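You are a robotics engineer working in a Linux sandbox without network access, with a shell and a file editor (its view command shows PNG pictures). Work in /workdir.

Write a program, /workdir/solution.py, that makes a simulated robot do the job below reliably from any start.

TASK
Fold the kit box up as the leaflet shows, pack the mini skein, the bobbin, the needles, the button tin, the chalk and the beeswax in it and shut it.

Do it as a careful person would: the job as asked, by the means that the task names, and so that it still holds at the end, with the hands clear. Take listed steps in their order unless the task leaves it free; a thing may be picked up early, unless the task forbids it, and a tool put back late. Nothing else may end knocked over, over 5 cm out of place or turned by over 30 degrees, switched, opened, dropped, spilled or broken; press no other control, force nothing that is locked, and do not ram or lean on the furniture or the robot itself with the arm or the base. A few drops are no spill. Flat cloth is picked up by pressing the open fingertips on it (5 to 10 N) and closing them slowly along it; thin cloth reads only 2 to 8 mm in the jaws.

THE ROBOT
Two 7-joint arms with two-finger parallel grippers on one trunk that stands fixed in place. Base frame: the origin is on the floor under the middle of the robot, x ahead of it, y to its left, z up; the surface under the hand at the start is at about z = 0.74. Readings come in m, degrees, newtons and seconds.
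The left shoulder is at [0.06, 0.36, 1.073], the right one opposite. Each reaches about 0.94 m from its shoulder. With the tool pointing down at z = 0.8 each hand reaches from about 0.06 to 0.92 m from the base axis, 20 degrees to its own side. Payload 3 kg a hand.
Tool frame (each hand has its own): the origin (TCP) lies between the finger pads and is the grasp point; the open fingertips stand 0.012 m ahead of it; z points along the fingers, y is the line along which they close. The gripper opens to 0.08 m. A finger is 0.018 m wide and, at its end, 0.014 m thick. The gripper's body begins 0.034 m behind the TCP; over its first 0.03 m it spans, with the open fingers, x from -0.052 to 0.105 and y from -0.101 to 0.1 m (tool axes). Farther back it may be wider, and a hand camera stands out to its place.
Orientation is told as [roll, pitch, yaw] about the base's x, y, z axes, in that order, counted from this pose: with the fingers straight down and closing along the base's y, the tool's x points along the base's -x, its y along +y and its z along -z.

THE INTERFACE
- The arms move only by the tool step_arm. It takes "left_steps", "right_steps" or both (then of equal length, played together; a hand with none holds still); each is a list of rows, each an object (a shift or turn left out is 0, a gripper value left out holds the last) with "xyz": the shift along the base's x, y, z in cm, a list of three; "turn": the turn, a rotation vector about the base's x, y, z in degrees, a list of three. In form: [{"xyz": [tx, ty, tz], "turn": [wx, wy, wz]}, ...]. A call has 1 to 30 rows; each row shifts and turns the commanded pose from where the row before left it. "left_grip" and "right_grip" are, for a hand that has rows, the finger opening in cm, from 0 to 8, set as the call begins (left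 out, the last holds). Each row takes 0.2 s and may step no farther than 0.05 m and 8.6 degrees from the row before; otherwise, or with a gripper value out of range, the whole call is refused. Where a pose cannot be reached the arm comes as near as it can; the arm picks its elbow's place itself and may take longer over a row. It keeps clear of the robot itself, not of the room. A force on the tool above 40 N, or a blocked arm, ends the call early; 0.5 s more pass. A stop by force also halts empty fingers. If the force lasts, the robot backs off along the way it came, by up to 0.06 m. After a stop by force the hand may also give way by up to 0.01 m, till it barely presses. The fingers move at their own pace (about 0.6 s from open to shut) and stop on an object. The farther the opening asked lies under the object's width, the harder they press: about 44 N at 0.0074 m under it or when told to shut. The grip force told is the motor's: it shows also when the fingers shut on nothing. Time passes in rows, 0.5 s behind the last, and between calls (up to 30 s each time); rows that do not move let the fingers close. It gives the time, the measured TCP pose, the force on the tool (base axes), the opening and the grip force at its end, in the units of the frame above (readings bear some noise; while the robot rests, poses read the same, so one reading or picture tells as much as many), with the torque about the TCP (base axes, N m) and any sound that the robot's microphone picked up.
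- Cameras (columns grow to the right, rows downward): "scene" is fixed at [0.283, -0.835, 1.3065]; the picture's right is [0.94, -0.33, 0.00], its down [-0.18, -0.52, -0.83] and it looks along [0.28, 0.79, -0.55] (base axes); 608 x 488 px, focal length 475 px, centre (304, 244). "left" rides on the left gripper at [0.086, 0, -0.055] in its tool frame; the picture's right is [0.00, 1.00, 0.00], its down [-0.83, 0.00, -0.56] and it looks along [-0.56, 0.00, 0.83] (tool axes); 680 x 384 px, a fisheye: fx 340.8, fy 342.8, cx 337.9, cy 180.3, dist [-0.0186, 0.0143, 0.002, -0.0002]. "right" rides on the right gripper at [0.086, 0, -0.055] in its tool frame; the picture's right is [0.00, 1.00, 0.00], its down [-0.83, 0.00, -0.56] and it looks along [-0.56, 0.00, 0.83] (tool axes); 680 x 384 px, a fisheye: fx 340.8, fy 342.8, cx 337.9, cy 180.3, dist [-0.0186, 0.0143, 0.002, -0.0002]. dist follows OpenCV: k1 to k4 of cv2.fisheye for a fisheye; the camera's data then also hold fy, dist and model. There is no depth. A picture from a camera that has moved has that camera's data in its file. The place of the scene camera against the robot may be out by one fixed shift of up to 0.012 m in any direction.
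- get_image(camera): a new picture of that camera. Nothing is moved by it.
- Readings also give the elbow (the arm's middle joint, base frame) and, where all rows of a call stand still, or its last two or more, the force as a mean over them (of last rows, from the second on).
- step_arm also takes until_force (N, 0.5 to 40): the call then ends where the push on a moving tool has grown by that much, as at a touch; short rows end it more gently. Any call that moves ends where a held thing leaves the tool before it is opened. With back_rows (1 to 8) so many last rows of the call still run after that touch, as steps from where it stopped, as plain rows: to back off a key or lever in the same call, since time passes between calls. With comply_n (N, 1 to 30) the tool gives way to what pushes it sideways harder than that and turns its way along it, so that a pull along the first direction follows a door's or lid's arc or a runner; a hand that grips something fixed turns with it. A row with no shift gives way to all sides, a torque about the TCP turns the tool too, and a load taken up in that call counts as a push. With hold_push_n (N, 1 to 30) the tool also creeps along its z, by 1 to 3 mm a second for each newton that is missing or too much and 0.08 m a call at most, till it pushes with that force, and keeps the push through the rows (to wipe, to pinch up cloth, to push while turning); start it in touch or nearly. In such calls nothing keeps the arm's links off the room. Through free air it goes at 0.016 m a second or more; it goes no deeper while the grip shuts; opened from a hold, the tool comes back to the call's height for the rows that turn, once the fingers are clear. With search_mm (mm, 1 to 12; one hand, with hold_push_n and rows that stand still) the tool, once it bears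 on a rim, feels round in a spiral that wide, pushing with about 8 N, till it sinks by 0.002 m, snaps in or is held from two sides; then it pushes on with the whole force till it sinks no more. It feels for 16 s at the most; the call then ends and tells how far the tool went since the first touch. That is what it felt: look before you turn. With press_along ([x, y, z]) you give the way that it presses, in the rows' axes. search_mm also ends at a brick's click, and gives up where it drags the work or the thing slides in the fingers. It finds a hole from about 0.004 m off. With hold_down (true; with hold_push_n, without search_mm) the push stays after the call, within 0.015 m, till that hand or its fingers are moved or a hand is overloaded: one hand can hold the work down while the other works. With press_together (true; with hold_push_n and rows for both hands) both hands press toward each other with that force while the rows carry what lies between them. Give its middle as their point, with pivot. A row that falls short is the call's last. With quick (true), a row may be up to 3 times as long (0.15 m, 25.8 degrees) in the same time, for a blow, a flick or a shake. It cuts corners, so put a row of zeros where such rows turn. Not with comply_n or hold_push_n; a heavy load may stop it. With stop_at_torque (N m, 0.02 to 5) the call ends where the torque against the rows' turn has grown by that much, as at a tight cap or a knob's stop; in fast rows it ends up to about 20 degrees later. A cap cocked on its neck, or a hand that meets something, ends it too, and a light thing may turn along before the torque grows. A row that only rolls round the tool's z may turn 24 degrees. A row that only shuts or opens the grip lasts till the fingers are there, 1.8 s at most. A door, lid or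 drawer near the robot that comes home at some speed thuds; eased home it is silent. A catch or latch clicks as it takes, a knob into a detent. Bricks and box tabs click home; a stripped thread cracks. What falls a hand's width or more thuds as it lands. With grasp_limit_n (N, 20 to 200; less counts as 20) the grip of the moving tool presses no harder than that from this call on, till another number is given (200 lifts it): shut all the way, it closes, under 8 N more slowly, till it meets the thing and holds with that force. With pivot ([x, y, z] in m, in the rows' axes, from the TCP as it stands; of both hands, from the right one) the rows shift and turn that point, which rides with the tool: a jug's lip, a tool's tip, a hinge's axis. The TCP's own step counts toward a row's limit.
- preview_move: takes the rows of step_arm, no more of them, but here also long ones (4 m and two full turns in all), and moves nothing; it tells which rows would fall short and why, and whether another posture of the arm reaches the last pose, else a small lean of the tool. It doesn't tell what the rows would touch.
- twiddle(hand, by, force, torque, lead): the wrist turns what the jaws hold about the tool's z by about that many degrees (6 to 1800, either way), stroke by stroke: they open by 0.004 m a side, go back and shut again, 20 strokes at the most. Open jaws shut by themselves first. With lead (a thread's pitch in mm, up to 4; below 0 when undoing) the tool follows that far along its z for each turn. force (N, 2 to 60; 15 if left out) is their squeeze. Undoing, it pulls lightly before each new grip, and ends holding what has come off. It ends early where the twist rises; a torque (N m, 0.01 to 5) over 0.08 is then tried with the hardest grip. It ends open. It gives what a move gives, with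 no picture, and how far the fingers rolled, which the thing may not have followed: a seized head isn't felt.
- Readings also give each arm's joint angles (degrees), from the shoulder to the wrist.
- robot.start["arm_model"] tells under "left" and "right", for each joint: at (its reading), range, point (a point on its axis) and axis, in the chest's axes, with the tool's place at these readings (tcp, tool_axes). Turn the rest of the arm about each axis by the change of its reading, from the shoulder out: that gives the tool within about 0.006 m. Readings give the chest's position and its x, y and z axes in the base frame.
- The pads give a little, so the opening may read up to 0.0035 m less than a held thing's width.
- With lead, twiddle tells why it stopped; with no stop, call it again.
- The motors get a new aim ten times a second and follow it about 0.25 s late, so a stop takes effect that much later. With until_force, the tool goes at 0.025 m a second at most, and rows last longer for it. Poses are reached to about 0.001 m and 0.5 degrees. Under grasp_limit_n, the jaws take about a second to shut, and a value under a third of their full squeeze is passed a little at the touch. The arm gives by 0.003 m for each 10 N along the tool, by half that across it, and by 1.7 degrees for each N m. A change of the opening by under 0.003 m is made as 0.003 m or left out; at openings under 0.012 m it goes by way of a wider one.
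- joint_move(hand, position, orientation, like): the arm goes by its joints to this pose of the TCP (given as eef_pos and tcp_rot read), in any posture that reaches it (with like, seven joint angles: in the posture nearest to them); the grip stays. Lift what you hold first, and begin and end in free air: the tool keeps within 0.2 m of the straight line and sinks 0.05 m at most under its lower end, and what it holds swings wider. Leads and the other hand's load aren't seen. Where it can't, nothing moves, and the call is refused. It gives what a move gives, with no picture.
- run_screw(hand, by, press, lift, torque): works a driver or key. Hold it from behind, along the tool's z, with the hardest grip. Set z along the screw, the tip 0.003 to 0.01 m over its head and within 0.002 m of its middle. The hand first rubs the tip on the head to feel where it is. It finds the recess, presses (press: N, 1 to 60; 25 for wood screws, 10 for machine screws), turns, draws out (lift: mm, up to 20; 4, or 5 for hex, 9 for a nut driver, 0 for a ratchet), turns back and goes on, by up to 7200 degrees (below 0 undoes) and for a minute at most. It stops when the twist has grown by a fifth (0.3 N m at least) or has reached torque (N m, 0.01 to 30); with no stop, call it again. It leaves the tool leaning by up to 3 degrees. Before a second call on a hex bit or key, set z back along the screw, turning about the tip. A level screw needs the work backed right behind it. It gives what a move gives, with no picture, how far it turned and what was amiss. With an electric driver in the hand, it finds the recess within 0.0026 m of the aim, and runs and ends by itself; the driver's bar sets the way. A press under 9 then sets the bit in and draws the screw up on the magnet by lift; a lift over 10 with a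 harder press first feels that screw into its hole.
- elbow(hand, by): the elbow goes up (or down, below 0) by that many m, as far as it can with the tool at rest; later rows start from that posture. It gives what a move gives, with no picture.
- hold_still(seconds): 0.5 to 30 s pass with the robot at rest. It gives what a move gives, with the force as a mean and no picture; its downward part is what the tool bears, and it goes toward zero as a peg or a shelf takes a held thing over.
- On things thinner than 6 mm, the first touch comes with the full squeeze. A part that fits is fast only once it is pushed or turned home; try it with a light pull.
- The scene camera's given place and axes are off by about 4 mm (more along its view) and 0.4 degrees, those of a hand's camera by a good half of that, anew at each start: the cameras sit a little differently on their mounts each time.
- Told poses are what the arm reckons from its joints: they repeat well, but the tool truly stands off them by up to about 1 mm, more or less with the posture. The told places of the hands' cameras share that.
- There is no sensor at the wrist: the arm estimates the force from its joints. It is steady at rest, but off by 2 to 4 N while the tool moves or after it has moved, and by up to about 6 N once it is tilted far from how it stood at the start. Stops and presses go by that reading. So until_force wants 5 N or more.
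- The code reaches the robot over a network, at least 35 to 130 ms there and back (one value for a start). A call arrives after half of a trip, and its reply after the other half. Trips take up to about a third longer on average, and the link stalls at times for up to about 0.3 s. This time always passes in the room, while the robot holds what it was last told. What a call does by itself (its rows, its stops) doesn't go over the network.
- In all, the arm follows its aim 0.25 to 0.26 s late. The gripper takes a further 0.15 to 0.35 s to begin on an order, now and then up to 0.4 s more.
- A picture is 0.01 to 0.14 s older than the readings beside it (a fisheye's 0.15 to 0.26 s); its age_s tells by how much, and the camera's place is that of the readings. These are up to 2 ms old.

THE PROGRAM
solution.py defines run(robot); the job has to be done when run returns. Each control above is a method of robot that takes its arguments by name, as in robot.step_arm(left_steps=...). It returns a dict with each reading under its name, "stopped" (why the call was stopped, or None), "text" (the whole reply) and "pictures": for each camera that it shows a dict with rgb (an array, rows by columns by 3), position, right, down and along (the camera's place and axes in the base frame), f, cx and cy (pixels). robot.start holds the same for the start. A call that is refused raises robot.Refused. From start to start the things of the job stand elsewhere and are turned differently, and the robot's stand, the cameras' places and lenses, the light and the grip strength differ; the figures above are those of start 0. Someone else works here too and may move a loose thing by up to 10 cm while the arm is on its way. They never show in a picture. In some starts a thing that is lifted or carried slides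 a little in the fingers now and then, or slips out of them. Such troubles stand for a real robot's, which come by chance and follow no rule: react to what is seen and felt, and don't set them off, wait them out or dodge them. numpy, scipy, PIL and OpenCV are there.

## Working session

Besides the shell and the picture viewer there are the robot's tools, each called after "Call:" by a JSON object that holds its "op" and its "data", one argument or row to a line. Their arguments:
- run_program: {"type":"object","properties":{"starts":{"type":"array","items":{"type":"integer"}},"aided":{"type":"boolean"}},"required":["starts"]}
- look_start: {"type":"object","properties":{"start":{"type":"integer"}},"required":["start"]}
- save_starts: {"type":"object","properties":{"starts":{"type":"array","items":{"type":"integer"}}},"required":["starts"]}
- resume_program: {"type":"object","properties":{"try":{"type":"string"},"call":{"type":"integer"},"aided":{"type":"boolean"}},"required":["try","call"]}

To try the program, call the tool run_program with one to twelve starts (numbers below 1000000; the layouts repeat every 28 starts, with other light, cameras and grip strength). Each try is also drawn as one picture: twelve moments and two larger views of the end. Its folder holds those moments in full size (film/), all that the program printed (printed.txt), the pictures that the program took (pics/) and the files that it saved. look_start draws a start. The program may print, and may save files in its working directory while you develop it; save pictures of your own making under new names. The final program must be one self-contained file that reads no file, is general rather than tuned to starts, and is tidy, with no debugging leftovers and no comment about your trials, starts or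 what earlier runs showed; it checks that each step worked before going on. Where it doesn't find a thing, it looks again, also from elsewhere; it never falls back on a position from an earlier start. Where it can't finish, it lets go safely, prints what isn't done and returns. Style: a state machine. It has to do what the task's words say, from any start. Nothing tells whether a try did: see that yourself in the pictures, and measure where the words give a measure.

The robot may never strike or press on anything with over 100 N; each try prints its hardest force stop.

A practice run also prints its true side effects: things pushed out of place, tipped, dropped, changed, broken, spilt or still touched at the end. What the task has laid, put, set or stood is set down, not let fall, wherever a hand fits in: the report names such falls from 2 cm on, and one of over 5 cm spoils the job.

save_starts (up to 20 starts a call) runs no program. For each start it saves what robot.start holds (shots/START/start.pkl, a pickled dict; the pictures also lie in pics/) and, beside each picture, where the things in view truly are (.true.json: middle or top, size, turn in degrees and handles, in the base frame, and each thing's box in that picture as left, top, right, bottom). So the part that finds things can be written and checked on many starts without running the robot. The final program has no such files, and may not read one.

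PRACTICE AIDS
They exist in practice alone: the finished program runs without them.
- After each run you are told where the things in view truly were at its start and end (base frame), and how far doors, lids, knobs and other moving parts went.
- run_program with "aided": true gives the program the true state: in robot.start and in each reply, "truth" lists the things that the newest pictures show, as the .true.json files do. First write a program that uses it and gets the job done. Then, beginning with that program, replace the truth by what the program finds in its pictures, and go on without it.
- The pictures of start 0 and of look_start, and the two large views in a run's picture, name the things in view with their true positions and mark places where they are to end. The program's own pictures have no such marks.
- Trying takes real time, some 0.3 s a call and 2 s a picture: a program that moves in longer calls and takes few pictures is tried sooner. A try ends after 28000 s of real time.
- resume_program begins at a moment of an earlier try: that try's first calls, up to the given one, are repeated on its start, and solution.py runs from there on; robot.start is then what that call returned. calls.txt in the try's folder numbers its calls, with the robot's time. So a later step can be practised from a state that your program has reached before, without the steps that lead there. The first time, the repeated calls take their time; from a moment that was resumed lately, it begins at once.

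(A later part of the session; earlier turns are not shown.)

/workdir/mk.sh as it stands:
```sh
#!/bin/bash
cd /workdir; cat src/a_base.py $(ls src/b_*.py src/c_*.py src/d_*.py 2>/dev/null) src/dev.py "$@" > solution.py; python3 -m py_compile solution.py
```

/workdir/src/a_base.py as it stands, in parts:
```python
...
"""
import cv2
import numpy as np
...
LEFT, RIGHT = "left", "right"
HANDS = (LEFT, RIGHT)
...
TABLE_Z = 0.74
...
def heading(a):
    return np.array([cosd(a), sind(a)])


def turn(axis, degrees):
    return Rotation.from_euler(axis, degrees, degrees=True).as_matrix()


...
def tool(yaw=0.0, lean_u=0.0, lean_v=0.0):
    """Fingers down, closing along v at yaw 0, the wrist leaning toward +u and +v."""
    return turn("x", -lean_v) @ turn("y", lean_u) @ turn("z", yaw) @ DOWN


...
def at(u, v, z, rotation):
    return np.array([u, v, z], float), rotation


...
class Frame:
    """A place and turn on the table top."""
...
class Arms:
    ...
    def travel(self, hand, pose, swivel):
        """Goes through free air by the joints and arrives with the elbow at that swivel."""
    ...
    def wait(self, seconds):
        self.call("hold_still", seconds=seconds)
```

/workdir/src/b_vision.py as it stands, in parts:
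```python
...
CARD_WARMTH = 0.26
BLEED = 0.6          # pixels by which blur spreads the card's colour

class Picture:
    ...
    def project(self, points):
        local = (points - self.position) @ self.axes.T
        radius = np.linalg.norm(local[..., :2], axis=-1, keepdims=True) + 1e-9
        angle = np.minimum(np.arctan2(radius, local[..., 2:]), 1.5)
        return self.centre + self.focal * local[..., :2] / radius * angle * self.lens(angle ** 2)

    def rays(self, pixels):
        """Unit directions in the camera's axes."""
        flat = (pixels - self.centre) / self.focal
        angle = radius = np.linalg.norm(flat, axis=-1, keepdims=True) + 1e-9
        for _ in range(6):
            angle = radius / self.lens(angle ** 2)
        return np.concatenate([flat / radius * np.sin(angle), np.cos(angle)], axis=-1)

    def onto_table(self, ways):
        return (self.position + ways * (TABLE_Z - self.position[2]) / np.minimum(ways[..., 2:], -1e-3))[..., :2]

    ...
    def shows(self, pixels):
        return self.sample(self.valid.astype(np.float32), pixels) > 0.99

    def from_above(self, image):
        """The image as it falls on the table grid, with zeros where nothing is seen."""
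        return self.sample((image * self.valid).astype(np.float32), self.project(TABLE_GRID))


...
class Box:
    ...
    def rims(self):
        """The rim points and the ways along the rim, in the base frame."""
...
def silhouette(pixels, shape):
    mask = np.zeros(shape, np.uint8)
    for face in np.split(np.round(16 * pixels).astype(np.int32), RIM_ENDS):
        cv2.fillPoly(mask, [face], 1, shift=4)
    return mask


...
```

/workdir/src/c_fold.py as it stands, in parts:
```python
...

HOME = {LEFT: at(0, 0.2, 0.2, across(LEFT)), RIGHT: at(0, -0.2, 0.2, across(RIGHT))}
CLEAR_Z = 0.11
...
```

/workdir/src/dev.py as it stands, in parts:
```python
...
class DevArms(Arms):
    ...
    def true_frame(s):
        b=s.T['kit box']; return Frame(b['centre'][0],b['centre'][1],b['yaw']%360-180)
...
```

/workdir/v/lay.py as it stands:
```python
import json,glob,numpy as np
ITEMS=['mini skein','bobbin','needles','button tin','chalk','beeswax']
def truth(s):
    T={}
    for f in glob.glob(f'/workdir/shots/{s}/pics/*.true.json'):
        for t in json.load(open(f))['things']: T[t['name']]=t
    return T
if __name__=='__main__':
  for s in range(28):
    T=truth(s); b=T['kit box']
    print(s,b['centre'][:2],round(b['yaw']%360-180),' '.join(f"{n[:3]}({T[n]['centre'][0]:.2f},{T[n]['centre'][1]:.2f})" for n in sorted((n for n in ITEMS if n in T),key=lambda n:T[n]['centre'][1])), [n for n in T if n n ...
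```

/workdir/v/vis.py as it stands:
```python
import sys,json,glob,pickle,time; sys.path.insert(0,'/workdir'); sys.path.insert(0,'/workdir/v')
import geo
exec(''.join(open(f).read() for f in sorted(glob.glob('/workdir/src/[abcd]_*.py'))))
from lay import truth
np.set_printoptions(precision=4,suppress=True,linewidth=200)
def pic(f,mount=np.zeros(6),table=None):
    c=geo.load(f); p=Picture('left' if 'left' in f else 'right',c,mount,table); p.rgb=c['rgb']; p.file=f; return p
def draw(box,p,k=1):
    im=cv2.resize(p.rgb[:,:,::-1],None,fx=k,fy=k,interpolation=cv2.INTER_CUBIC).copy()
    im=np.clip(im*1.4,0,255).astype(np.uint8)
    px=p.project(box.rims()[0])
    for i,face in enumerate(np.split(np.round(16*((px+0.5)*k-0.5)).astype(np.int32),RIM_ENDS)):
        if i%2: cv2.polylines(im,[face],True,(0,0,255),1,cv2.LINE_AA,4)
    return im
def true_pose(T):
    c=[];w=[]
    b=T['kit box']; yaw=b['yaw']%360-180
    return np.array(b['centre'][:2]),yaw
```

View /tmp/m.png

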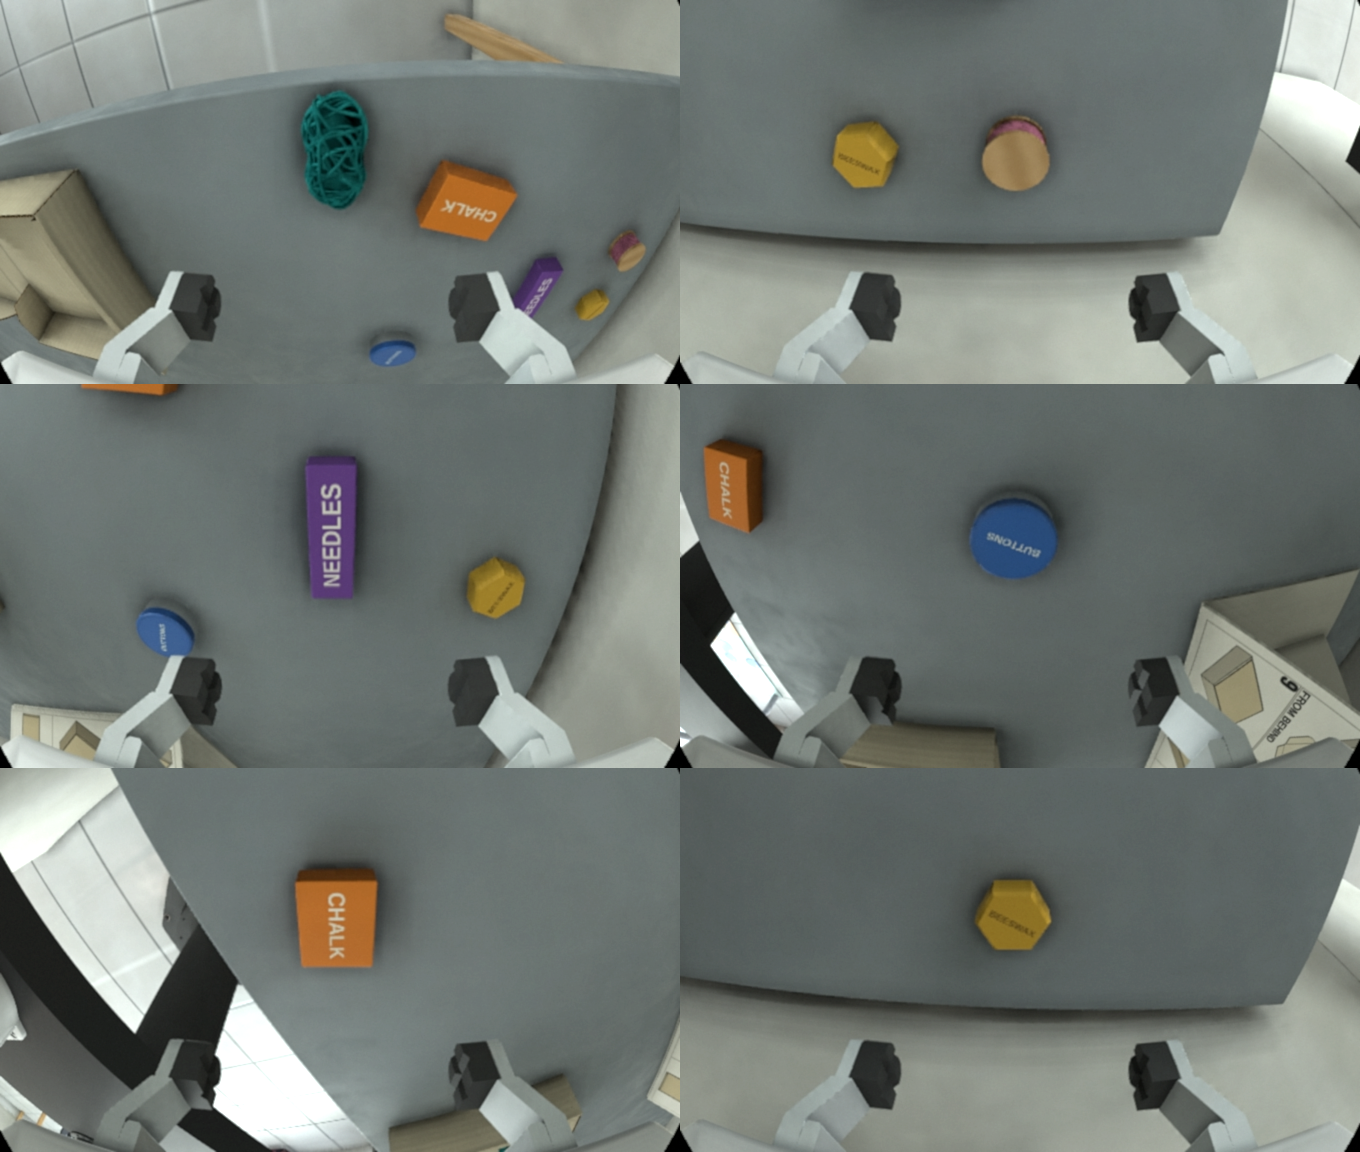

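```bash
cd /workdir; sed -i 's/^BLEED = 0.6/BLEED = 0.5/' src/b_vision.py; sed -i 's/^import cv2$/from typing import NamedTuple\n\nimport cv2/' src/a_base.py
cat > src/b_vision2.py <<'E'


# -------------------------------------------------------------------------------- the things

def oblong(length, width, corner=0.0):
    ways = heading(np.arange(7.5, 360, 15)).T
    return np.sign(ways) * [length / 2 - corner, width / 2 - corner] + corner * ways


class Kind(NamedTuple):
    colours: list     # as (warmth, green)
    coloured: tuple   # the heights between which it has them
    outline: object   # from above, as it lies between jaws that close along y
    symmetry: int     # the least turn after which it can be gripped alike
    slot: tuple       # its (u, v) in the box

    @property
    def width(self):
        return np.ptp(self.outline[:, 1])


KINDS = {
    "mini skein": Kind([(-1.37, 0.71)], (0.006, 0.016), oblong(0.065, 0.035, 0.015), 180, (0.038, -0.0575)),
    "bobbin": Kind([(0.63, 0.05), (0.45, -0.3)], (0, 0.021), oblong(0.034, 0.034, 0.017), 10, (-0.038, 0.069)),
    "needles": Kind([(-0.2, -0.65)], (0, 0.016), oblong(0.08, 0.024), 180, (-0.038, -0.05)),
    "button tin": Kind([(-0.77, -0.03)], (0.012, 0.018), oblong(0.046, 0.046, 0.023), 10, (-0.038, 0.021)),
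    "chalk": Kind([(1.2, 0.08)], (0, 0.017), oblong(0.052, 0.04), 180, (0.038, 0.0105)),
    "beeswax": Kind([(1.26, 0.34)], (0, 0.017), 0.02 * heading(np.arange(0, 360, 60)).T, 60, (0.038, 0.066)),
}
BACKGROUNDS = [(0, 0), (CARD_WARMTH, 0.03), (0.42, 0.05)]
WAYS = heading(np.arange(0, 360, 7.5)).T


class Thing(NamedTuple):
    name: str
    place: object     # (x, y)
    yaw: float
    misfit: float     # how far its silhouette is from the expected one, in metres
    distance: float   # from the camera

    def outline(self):
        return self.place + KINDS[self.name].outline @ turn("z", self.yaw)[:2, :2].T


def fit_thing(name, picture, pixels):
    """Fits the thing's outline to a patch's border, by how far each reaches in every direction."""
    kind = KINDS[name]
    eye, height = picture.position[:2], picture.position[2] - TABLE_Z
    shadow = ((picture.onto_table(picture.rays(pixels) @ picture.axes) - eye) @ WAYS.T).max(axis=0)
    reach = np.min([shadow * (1 - z / height) for z in kind.coloured], axis=0)
    yaws = np.arange(kind.symmetry)
    left = reach - (kind.outline @ turn("z", -yaws[:, None])[:, :2, :2] @ WAYS.T).max(axis=1)
    places = 2 * left @ WAYS / len(WAYS)
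    left -= places @ WAYS.T
    best = left.std(axis=1).argmin()
    misfit = left[best].std() + 0.5 * abs(left[best].mean())
    return Thing(name, eye + places[best], float(yaws[best]), misfit, np.hypot(np.linalg.norm(places[best]), height))


def spot_things(picture):
    """Every patch of a thing's colour that has about its shape."""
    owners = [None] * len(BACKGROUNDS) + [name for name, kind in KINDS.items() for _ in kind.colours]
    palette = np.array(BACKGROUNDS + [colour for kind in KINDS.values() for colour in kind.colours], np.float32)
    nearest = np.linalg.norm(picture.colours[..., None, :2] - palette, axis=-1).argmin(axis=-1)
    things = []
    for name in KINDS:
        mask = (np.array([owner == name for owner in owners])[nearest] & picture.valid).astype(np.uint8)
        mask = cv2.morphologyEx(cv2.morphologyEx(mask, cv2.MORPH_CLOSE, np.ones((3, 3))), cv2.MORPH_OPEN, np.ones((5, 5)))
        for border in cv2.findContours(mask, cv2.RETR_EXTERNAL, cv2.CHAIN_APPROX_NONE)[0]:
            things.append(fit_thing(name, picture, border[:, 0].astype(float)))
    return things
E
cat > v/t_it.py <<'E'
exec(open('/workdir/v/vis.py').read())
off={'mini skein':90,'needles':90,'chalk':90,'beeswax':0,'bobbin':0,'button tin':0}
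R={n:[] for n in KINDS}; bad=[]; C={n:[] for n in KINDS}
for s in range(28):
    T=truth(s)
    for h in HANDS:
        p=pic(f'shots/{s}/pics/000_{h}.png'); t0=time.time(); th=spot_things(p); dt=time.time()-t0
        for n in KINDS:
            c=np.array(T[n]['centre']); px=p.project(c+np.array([[0,0,0],[.03,0,0],[-.03,0,0],[0,.03,0],[0,-.03,0]]))
            vis=p.shows(px[None]).all()
            hit=[t for t in th if t.name==n and np.linalg.norm(t.place-c[:2])<0.03]
            bad+=[(round(t.misfit*1e3,1),s,h,n,t.place.round(2),round(t.distance,2)) for t in th if t.name==n and np.linalg.norm(t.place-c[:2])>=0.03 and t.misfit<0.005]
            if vis and not hit: print('MISS',s,h,n,round(np.linalg.norm(c-p.position),2))
            if vis and hit:
                t=min(hit,key=lambda t:t.misfit); k=KINDS[n].symmetry
                R[n].append([*(t.place-c[:2])*1e3,(t.yaw-T[n]['yaw']-off[n]+k/2)%k-k/2,t.misfit*1e3,t.distance,s])
print(dt)
for n,r in R.items():
    r=np.array(r); nr=r[r[:,4]<0.5]; print(n,len(r),len(nr),'mean',nr.mean(0).round(1)[:4],'std',nr.std(0).round(1)[:4],'max',np.abs(nr).max(0).round(1)[:4],'far max',np.abs(r).max(0).round(1)[:4])
for b in sorted(bad,key=lambda b:b[0])[:25]: print(b)
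print(len(bad))
E
python3 v/t_it.py
```

```text
MISS 2 left chalk 0.37
MISS 15 right needles 0.62
0.06942582130432129
mini skein 39 24 mean [-1.  -0.4  0.1  3. ] std [2.1 2.4 1.6 0.5] max [4.8 5.3 3.  3.8] far max [4.8 6.6 3.  4.8]
bobbin 39 28 mean [ 0.1 -0.4 -1.1  1.9] std [2.4 3.8 2.9 0.3] max [ 5.4 12.2  5.   2.6] far max [ 5.4 12.2  5.   3.8]
needles 40 27 mean [-0.9 -1.1  0.3  2.9] std [1.6 5.  2.5 2.3] max [ 3.4 23.5  8.  13.7] far max [ 5.8 23.5 12.  13.7]
button tin 25 20 mean [-0.5 -0.6 -0.6  0.5] std [1.9 2.7 2.7 0.1] max [4.1 5.2 5.  0.8] far max [4.1 5.2 5.  0.9]
chalk 41 28 mean [-8.4  1.3 -3.9 10.2] std [ 9.5 10.4 49.4  3.9] max [22.7 27.1 90.  15.9] far max [22.7 27.1 90.  15.9]
beeswax 43 29 mean [-0.2 -0.2  1.1  3.1] std [ 2.2  2.9 27.1  0.5] max [ 5.4  8.5 30.   4. ] far max [ 5.4  8.5 30.   5.8]
0
```

```bash
cd /workdir; cat > v/t_col.py <<'E'
exec(open('/workdir/v/vis.py').read())
S=420; k=S/2.0
im=np.full((int(2.2*k),int(4.4*k),3),255,np.uint8)
cols={'mini skein':(120,120,0),'bobbin':(200,0,255),'needles':(150,0,100),'button tin':(255,80,0),'chalk':(0,100,255),'beeswax':(0,190,190)}
fs=[(s,f'shots/{s}/pics/000_{h}.png') for s in range(28) for h in HANDS]
for s,f in fs:
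    T=truth(s); p=pic(f)
    for n in KINDS:
        c=np.array(T[n]['centre']); 
        if np.linalg.norm(c-p.position)>0.5: continue
        px=p.project(c+np.array([[0,0,0],[.03,0,0],[-.03,0,0],[0,.03,0],[0,-.03,0]]))
        if not p.shows(px[None]).all(): continue
        r=int(np.abs(px[1:]-px[0]).max()*0.9); u,v=px[0].astype(int)
        P=p.colours[max(v-r,0):v+r,max(u-r,0):u+r].reshape(-1,3)[::5]
        for a in P:
            x,y=int((a[0]+2.2)*k),int((1.2-a[1])*k)
            if 0<=x<im.shape[1] and 0<=y<im.shape[0]: im[y,x]=cols[n]
for a in np.arange(-2,2.1,0.5): cv2.line(im,(int((a+2.2)*k),0),(int((a+2.2)*k),im.shape[0]),(200,200,200)); cv2.putText(im,str(a),(int((a+2.2)*k),12),0,0.4,(0,0,0))
for a in np.arange(-1,1.1,0.5): cv2.line(im,(0,int((1.2-a)*k)),(im.shape[1],int((1.2-a)*k)),(200,200,200)); cv2.putText(im,str(a),(0,int((1.2-a)*k)),0,0.4,(0,0,0))
cv2.imwrite('/tmp/m.png',cv2.resize(im,None,fx=1.5,fy=1.5,interpolation=cv2.INTER_NEAREST))
E
python3 v/t_col.py
```

```text
(no output)
```

View /tmp/m.png

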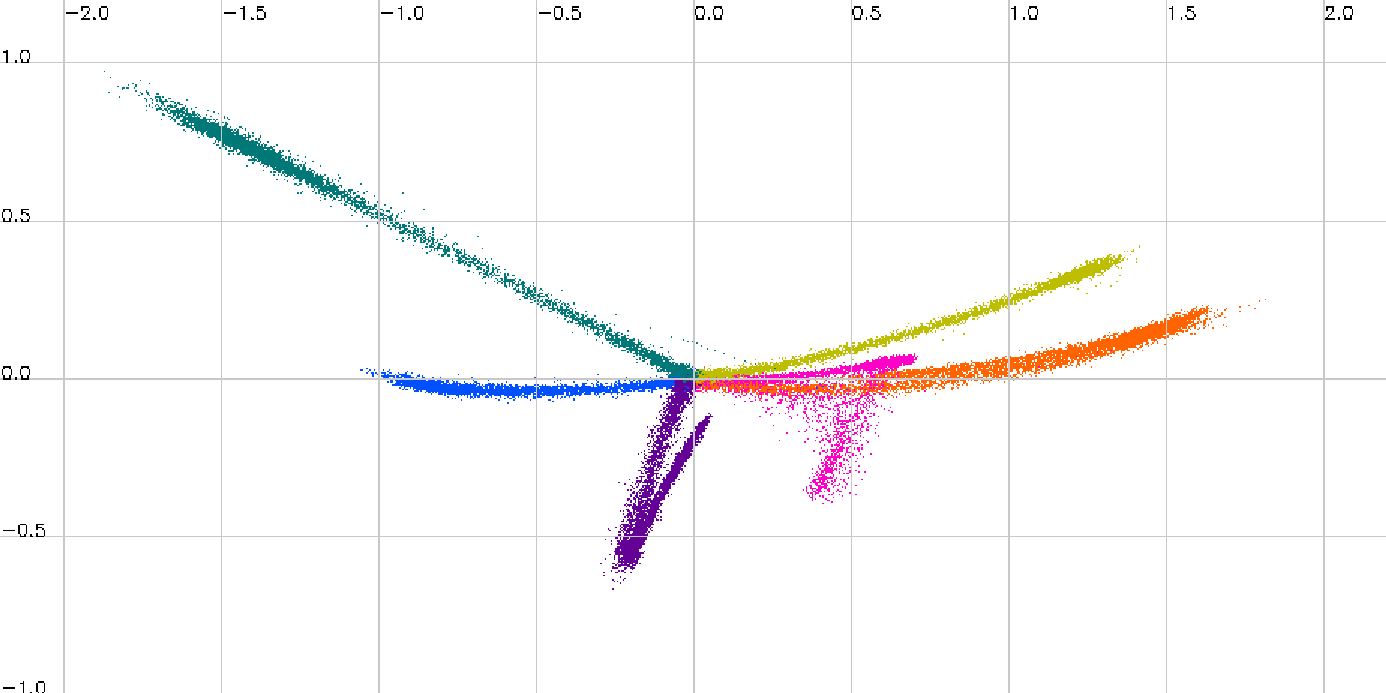

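```bash
cd /workdir; python3 - <<'E'
s=open('src/b_vision2.py').read()
a=s.index('class Kind'); b=s.index('WAYS = ')
s=s[:a]+'''class Kind(NamedTuple):
    hue: tuple        # its range in degrees, from warmth toward green
    strength: tuple   # the range of that colour's strength
    coloured: tuple   # the heights between which it has that colour
    outline: object   # from above, as it lies between jaws that close along y
    symmetry: int     # the least turn after which it can be gripped alike
    slot: tuple       # its (u, v) in the box

    @property
    def width(self):
        return np.ptp(self.outline[:, 1])


HEXAGON = 0.02 * heading(np.arange(0, 360, 60)).T
KINDS = {
    "mini skein": Kind((135, 168), (0.5, 3), (0.006, 0.016), oblong(0.065, 0.035, 0.015), 180, (0.038, -0.0575)),
    "bobbin": Kind((-60, 9), (0.47, 0.8), (0, 0.021), oblong(0.034, 0.034, 0.017), 10, (-0.038, 0.069)),
    "needles": Kind((230, 290), (0.22, 1), (0, 0.016), oblong(0.08, 0.024), 180, (-0.038, -0.05)),
    "button tin": Kind((170, 200), (0.35, 2), (0.012, 0.018), oblong(0.046, 0.046, 0.023), 10, (-0.038, 0.021)),
    "chalk": Kind((-8, 10), (0.8, 3), (0, 0.017), oblong(0.052, 0.04), 180, (0.038, 0.0105)),
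    "beeswax": Kind((10.5, 25), (0.6, 3), (0, 0.017), HEXAGON, 60, (0.038, 0.066)),
}
'''+s[b:]
a=s.index('def spot_things')
s=s[:a]+'''def spot_things(picture):
    """Every patch of a thing's colour, fitted as that thing."""
    strength, hue = cv2.cartToPolar(picture.colours[..., 0], picture.colours[..., 1], angleInDegrees=True)
    things = []
    for name, kind in KINDS.items():
        mask = (((hue - kind.hue[0]) % 360 < np.ptp(kind.hue)) & picture.valid
                & (kind.strength[0] < strength) & (strength < kind.strength[1])).astype(np.uint8)
        mask = cv2.morphologyEx(mask, cv2.MORPH_CLOSE, np.ones((3, 3)))
        for border in cv2.findContours(mask, cv2.RETR_EXTERNAL, cv2.CHAIN_APPROX_NONE)[0]:
            x, y, width, height = cv2.boundingRect(border)
            if mask[y:y + height, x:x + width].sum() > max(40, 0.3 * cv2.contourArea(cv2.convexHull(border))):
                things.append(fit_thing(name, picture, border[:, 0].astype(float)))
    return things
'''
open('src/b_vision2.py','w').write(s)
E
sed -i "s/'beeswax':0/'beeswax':30/" v/t_it.py; python3 v/t_it.py
cat > v/t_it2.py <<'E'
exec(open('/workdir/v/vis.py').read())
T=truth(5)
for f in sorted(glob.glob('runs/078_start5/pics/*.png')):
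    p=pic(f,table=np.array([-0.06 if 'left' in f else 0.02,0.05,4.5])); print(f[-13:],end=' ')
    for t in spot_things(p):
        if t.misfit<0.01 and t.distance<0.45: print(t.name[:4],((t.place-T[t.name]['centre'][:2])*1e3).round().astype(int),int(t.yaw),'m%.1f'%(t.misfit*1e3),end='; ')
    print()
print({n:T[n]['yaw'] for n in KINDS})
E
python3 v/t_it2.py
```

```text
MISS 15 right bobbin 0.47
0.019382238388061523
mini skein 39 24 mean [-1.  -0.5  0.1  2.1] std [2.1 2.4 1.2 0.4] max [4.7 5.3 2.  3. ] far max [4.7 6.8 2.  3. ]
bobbin 38 27 mean [ 0.3  0.  -1.2  1.5] std [2.4 3.4 2.9 0.3] max [ 5.5 12.   5.   1.8] far max [ 5.5 12.   5.   3.6]
needles 41 27 mean [-0.5 -0.6  0.3  1.4] std [1.7 2.6 0.9 0.5] max [3.6 6.1 3.  3.5] far max [ 4.1 14.7  3.   3.5]
button tin 25 20 mean [-0.5 -0.6 -0.4  0.4] std [1.9 2.7 2.9 0.1] max [4.1 5.2 5.  0.6] far max [4.1 5.2 5.  0.8]
chalk 42 29 mean [-0.4 -0.4  0.2  2. ] std [2.  2.  1.3 0.4] max [5.5 4.  3.  2.8] far max [ 5.5 13.   9.   4.2]
beeswax 43 29 mean [-0.1 -0.3  0.2  1.5] std [2.1 2.8 2.  0.3] max [4.9 8.3 4.  2.2] far max [ 5.1  8.3 10.   2.3]
0
/203_left.png mini [ 2 -2] 175 m1.9; bobb [ 2 -5] 3 m2.2; bobb [-176 -181] 2 m7.5; butt [-3 -3] 4 m0.9; chal [ 3 -3] 69 m1.5; bees [-10  -7] 9 m9.8; 
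/213_left.png bobb [2 4] 3 m0.7; bees [1 4] 3 m1.1; 
/223_left.png need [ 3 -2] 174 m1.1; butt [-8  2] 2 m7.4; bees [ 2 -3] 3 m1.2; 
/232_left.png butt [-1 -2] 4 m0.5; chal [ 1 -2] 69 m1.9; 
/241_left.png chal [-2 -1] 69 m1.5; 
/250_left.png bees [2 2] 3 m0.9; 
/260_left.png mini [ 134 -359] 89 m3.6; bobb [  15 -560] 2 m7.3; need [-101 -520] 88 m5.9; butt [-164 -315] 3 m1.3; chal [  93 -368] 88 m1.9; bees [ -73 -515] 3 m9.9; 
261_right.png mini [ 137 -358] 89 m2.3; bobb [ -58 -488] 2 m4.9; bobb [  18 -550] 2 m8.8; need [ -95 -509] 92 m2.4; butt [-160 -313] 4 m1.2; chal [  97 -363] 93 m1.4; bees [ -70 -494] 57 m3.5; 
271_right.png mini [ 133 -355] 92 m2.0; need [ -98 -504] 94 m3.8; 
{'mini skein': 85.0, 'bobbin': 163.0, 'needles': 84.0, 'button tin': 156.0, 'chalk': 158.0, 'beeswax': 153.0}
```

```bash
cd /workdir; python3 - <<'E'
s=open('src/b_vision2.py').read()
s=s.replace("0.5 * abs(left[best].mean())","0.3 * abs(left[best].mean())")
s+='''

# --------------------------------------------------------------------------------- the table

def border(bare, seen, places):
    """The place at which the share of bare table in the rows of the grid rises most."""
    share = (bare.sum(axis=1) + 2) / (seen.sum(axis=1) + 4)
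    rise = np.convolve(share, np.repeat([1, -1], 5), "same")
    return (places[rise[5:-5].argmax() + 5] + places[rise[5:-5].argmax() + 4]) / 2


class Table:
    """The table's front edge, the room's wall at its left end and what stands on it."""

    def __init__(self, pictures, box, things):
        seen = sum(picture.from_above(1) for picture in pictures) > 0.5
        bare = sum(picture.from_above(np.all(np.abs(picture.colours) < [0.07, 0.07, 0.4], axis=-1))
                   for picture in pictures) > 0.5
        known = silhouette((box.rims()[0][:, 1::-1] - [GRID_Y[0], GRID_X[0]]) / GRID, seen.shape)
        for thing in things:
            cv2.circle(known, np.round((thing.place[::-1] - [GRID_Y[0], GRID_X[0]]) / GRID).astype(int).tolist(), 13, 1, -1)
        seen &= cv2.dilate(known, np.ones((5, 5))) == 0
        bare &= seen
        rows, columns = GRID_X < 0.55, (GRID_Y > -0.6) & (GRID_Y < 0.5)
        self.edge = border(bare[rows][:, columns], seen[rows][:, columns], GRID_X[rows])
        rows, columns = (GRID_X > self.edge + 0.02) & (GRID_X < self.edge + 0.4), GRID_Y > 0.4
        self.end = border(bare[rows][:, columns].T[::-1], seen[rows][:, columns].T[::-1], GRID_Y[columns][::-1])
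        taken = cv2.morphologyEx((seen & ~bare).astype(np.uint8), cv2.MORPH_OPEN, np.ones((7, 7))) > 0
        self.obstacles = TABLE_GRID[taken & (GRID_X[:, None] > self.edge + 0.02) & (GRID_Y < self.end - 0.03)][:, :2]
        self.dbg = seen, bare, taken
'''
open('src/b_vision2.py','w').write(s)
E
cat > v/t_tab.py <<'E'
exec(open('/workdir/v/vis.py').read())
ims=[]
for s in range(28):
    T=truth(s); ps=[pic(f'shots/{s}/pics/000_{h}.png') for h in HANDS]
    c,yaw=true_pose(T); b=Box(Frame(*c,yaw),{})
    th=[Thing(n,np.array(T[n]['centre'][:2]),0,0,0) for n in KINDS]
    t=Table(ps,b,th); print(s,'%.3f %.3f'%(t.edge,t.end),end=' | ')
    seen,bare,taken=t.dbg
    im=np.zeros(seen.shape+(3,),np.uint8); im[seen]=(90,90,90); im[bare]=(0,160,0); im[taken]=(0,0,220)
    im[int((t.edge-0.1)/GRID)]=255; im[:,int((t.end+0.8)/GRID)]=255
    ims.append(cv2.resize(im[::-1,::-1],None,fx=0.9,fy=0.9))
cv2.imwrite('/tmp/m.png',np.vstack([np.hstack(ims[i:i+4]) for i in range(0,28,4)]))
E
python3 v/t_tab.py
```

```text
0 0.426 0.578 | 1 0.446 0.526 | 2 0.330 0.574 | 3 0.346 0.578 | 4 0.326 0.530 | 5 0.378 0.526 | 6 0.282 0.534 | 7 0.326 0.578 | 8 0.330 0.530 | 9 0.326 0.578 | 10 0.482 0.526 | 11 0.378 0.530 | 12 0.246 0.530 | 13 0.406 0.526 | 14 0.414 0.526 | 15 0.350 0.530 | 16 0.378 0.578 | 17 0.166 0.526 | 18 0.410 0.630 | 19 0.430 0.578 | 20 0.226 0.582 | 21 0.330 0.578 | 22 0.378 0.534 | 23 0.382 0.530 | 24 0.342 0.578 | 25 0.382 0.534 | 26 0.322 0.578 | 27 0.274 0.578 | 
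```

View /tmp/m.png

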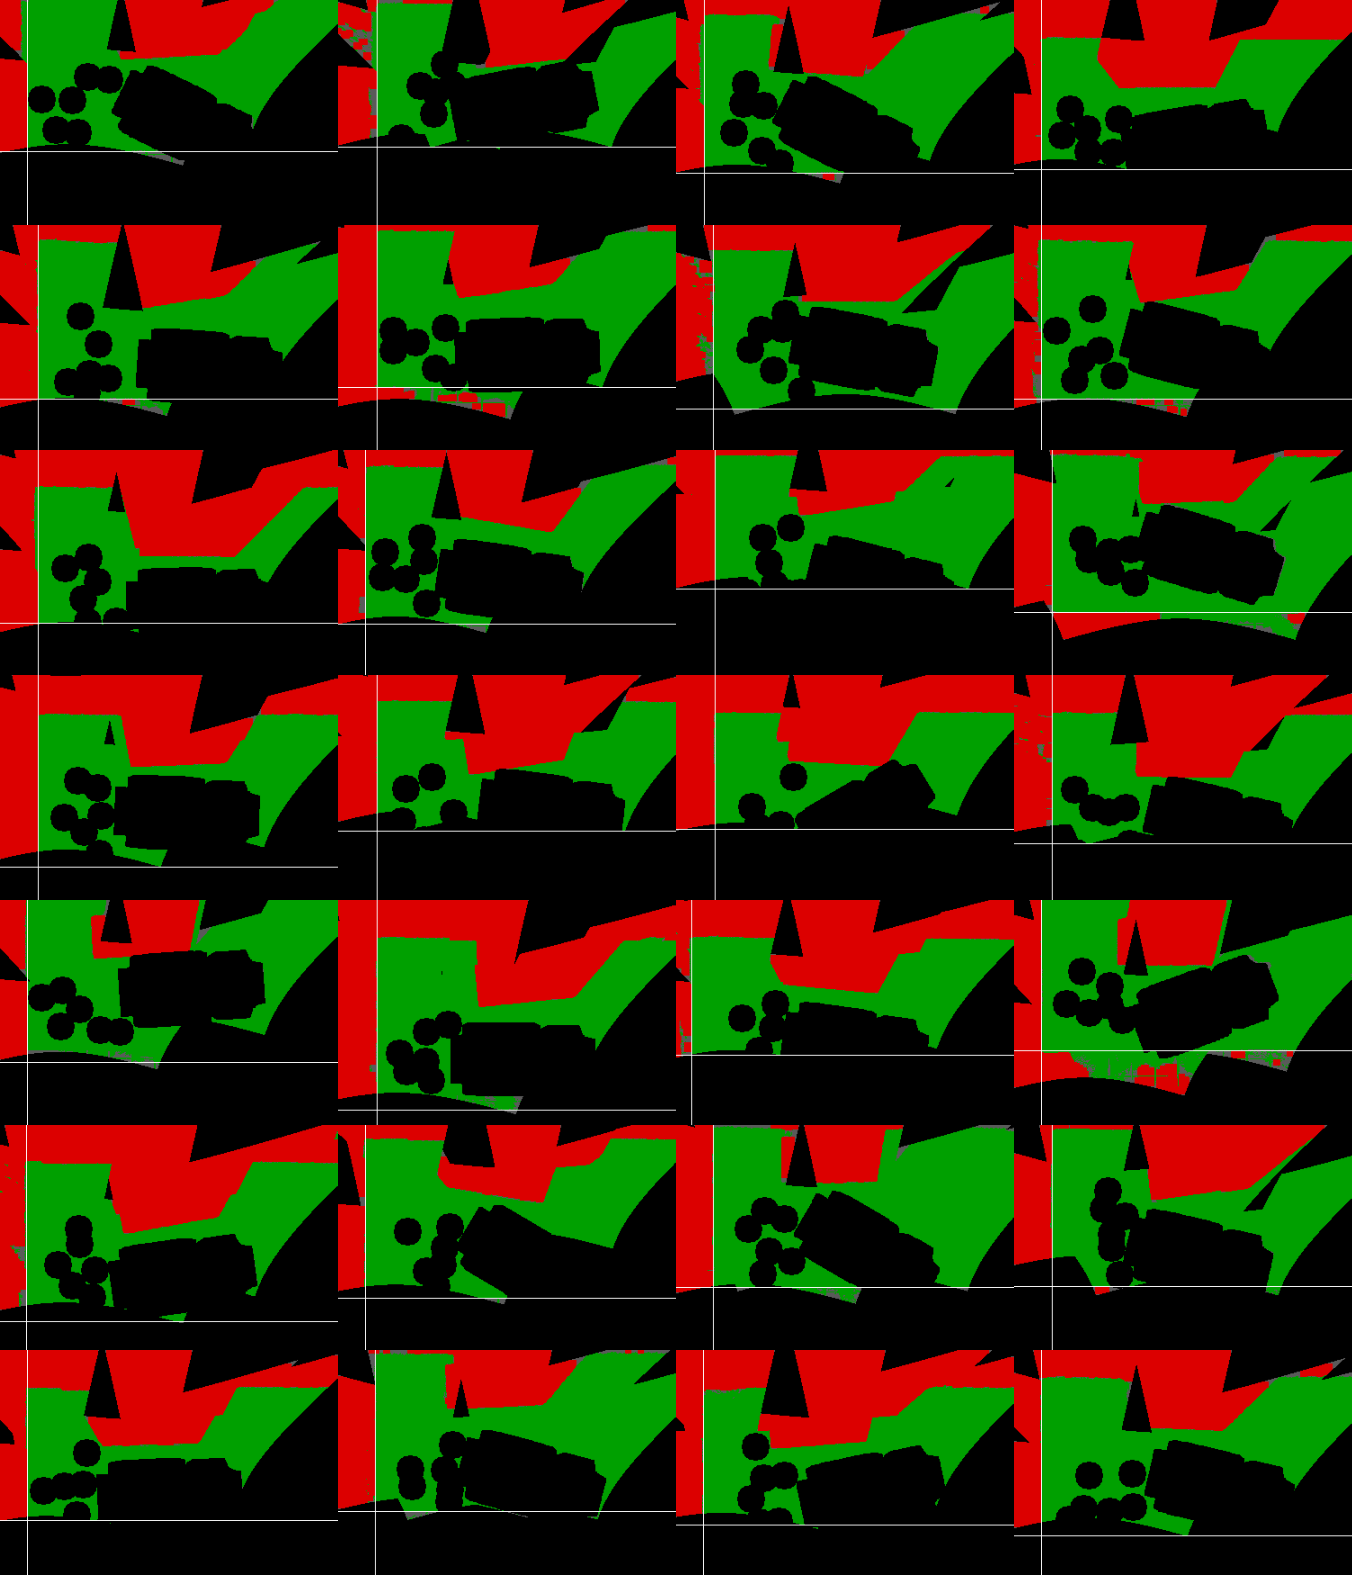

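```bash
cd /workdir; cat > e.py <<'E'
def main(a):
    for h,y in ((LEFT,0.3),(RIGHT,-0.15)):
        a.travel(h,at(0.32,y,0.33,tool()),0)
    a.wait(0.5); a.pic('left'); a.pic('right')
    a.frame=a.true_frame()
    a.travel(LEFT,HOME[LEFT],0); a.travel(RIGHT,HOME[RIGHT],0)
    a.wait(0.5); a.pic('left'); a.pic('right')
    import pickle; pickle.dump(a.T,open('T.pkl','wb'))
    print(a.reply['t'],a.reply['left_joint angles'],a.reply['right_joint angles'])
E
sed -i 's/RIGHT: at(0, -0.2, 0.2, across(RIGHT))/RIGHT: at(0, -0.34, 0.2, across(RIGHT))/' src/c_fold.py; ./mk.sh e.py
```

```text
(no output)
```

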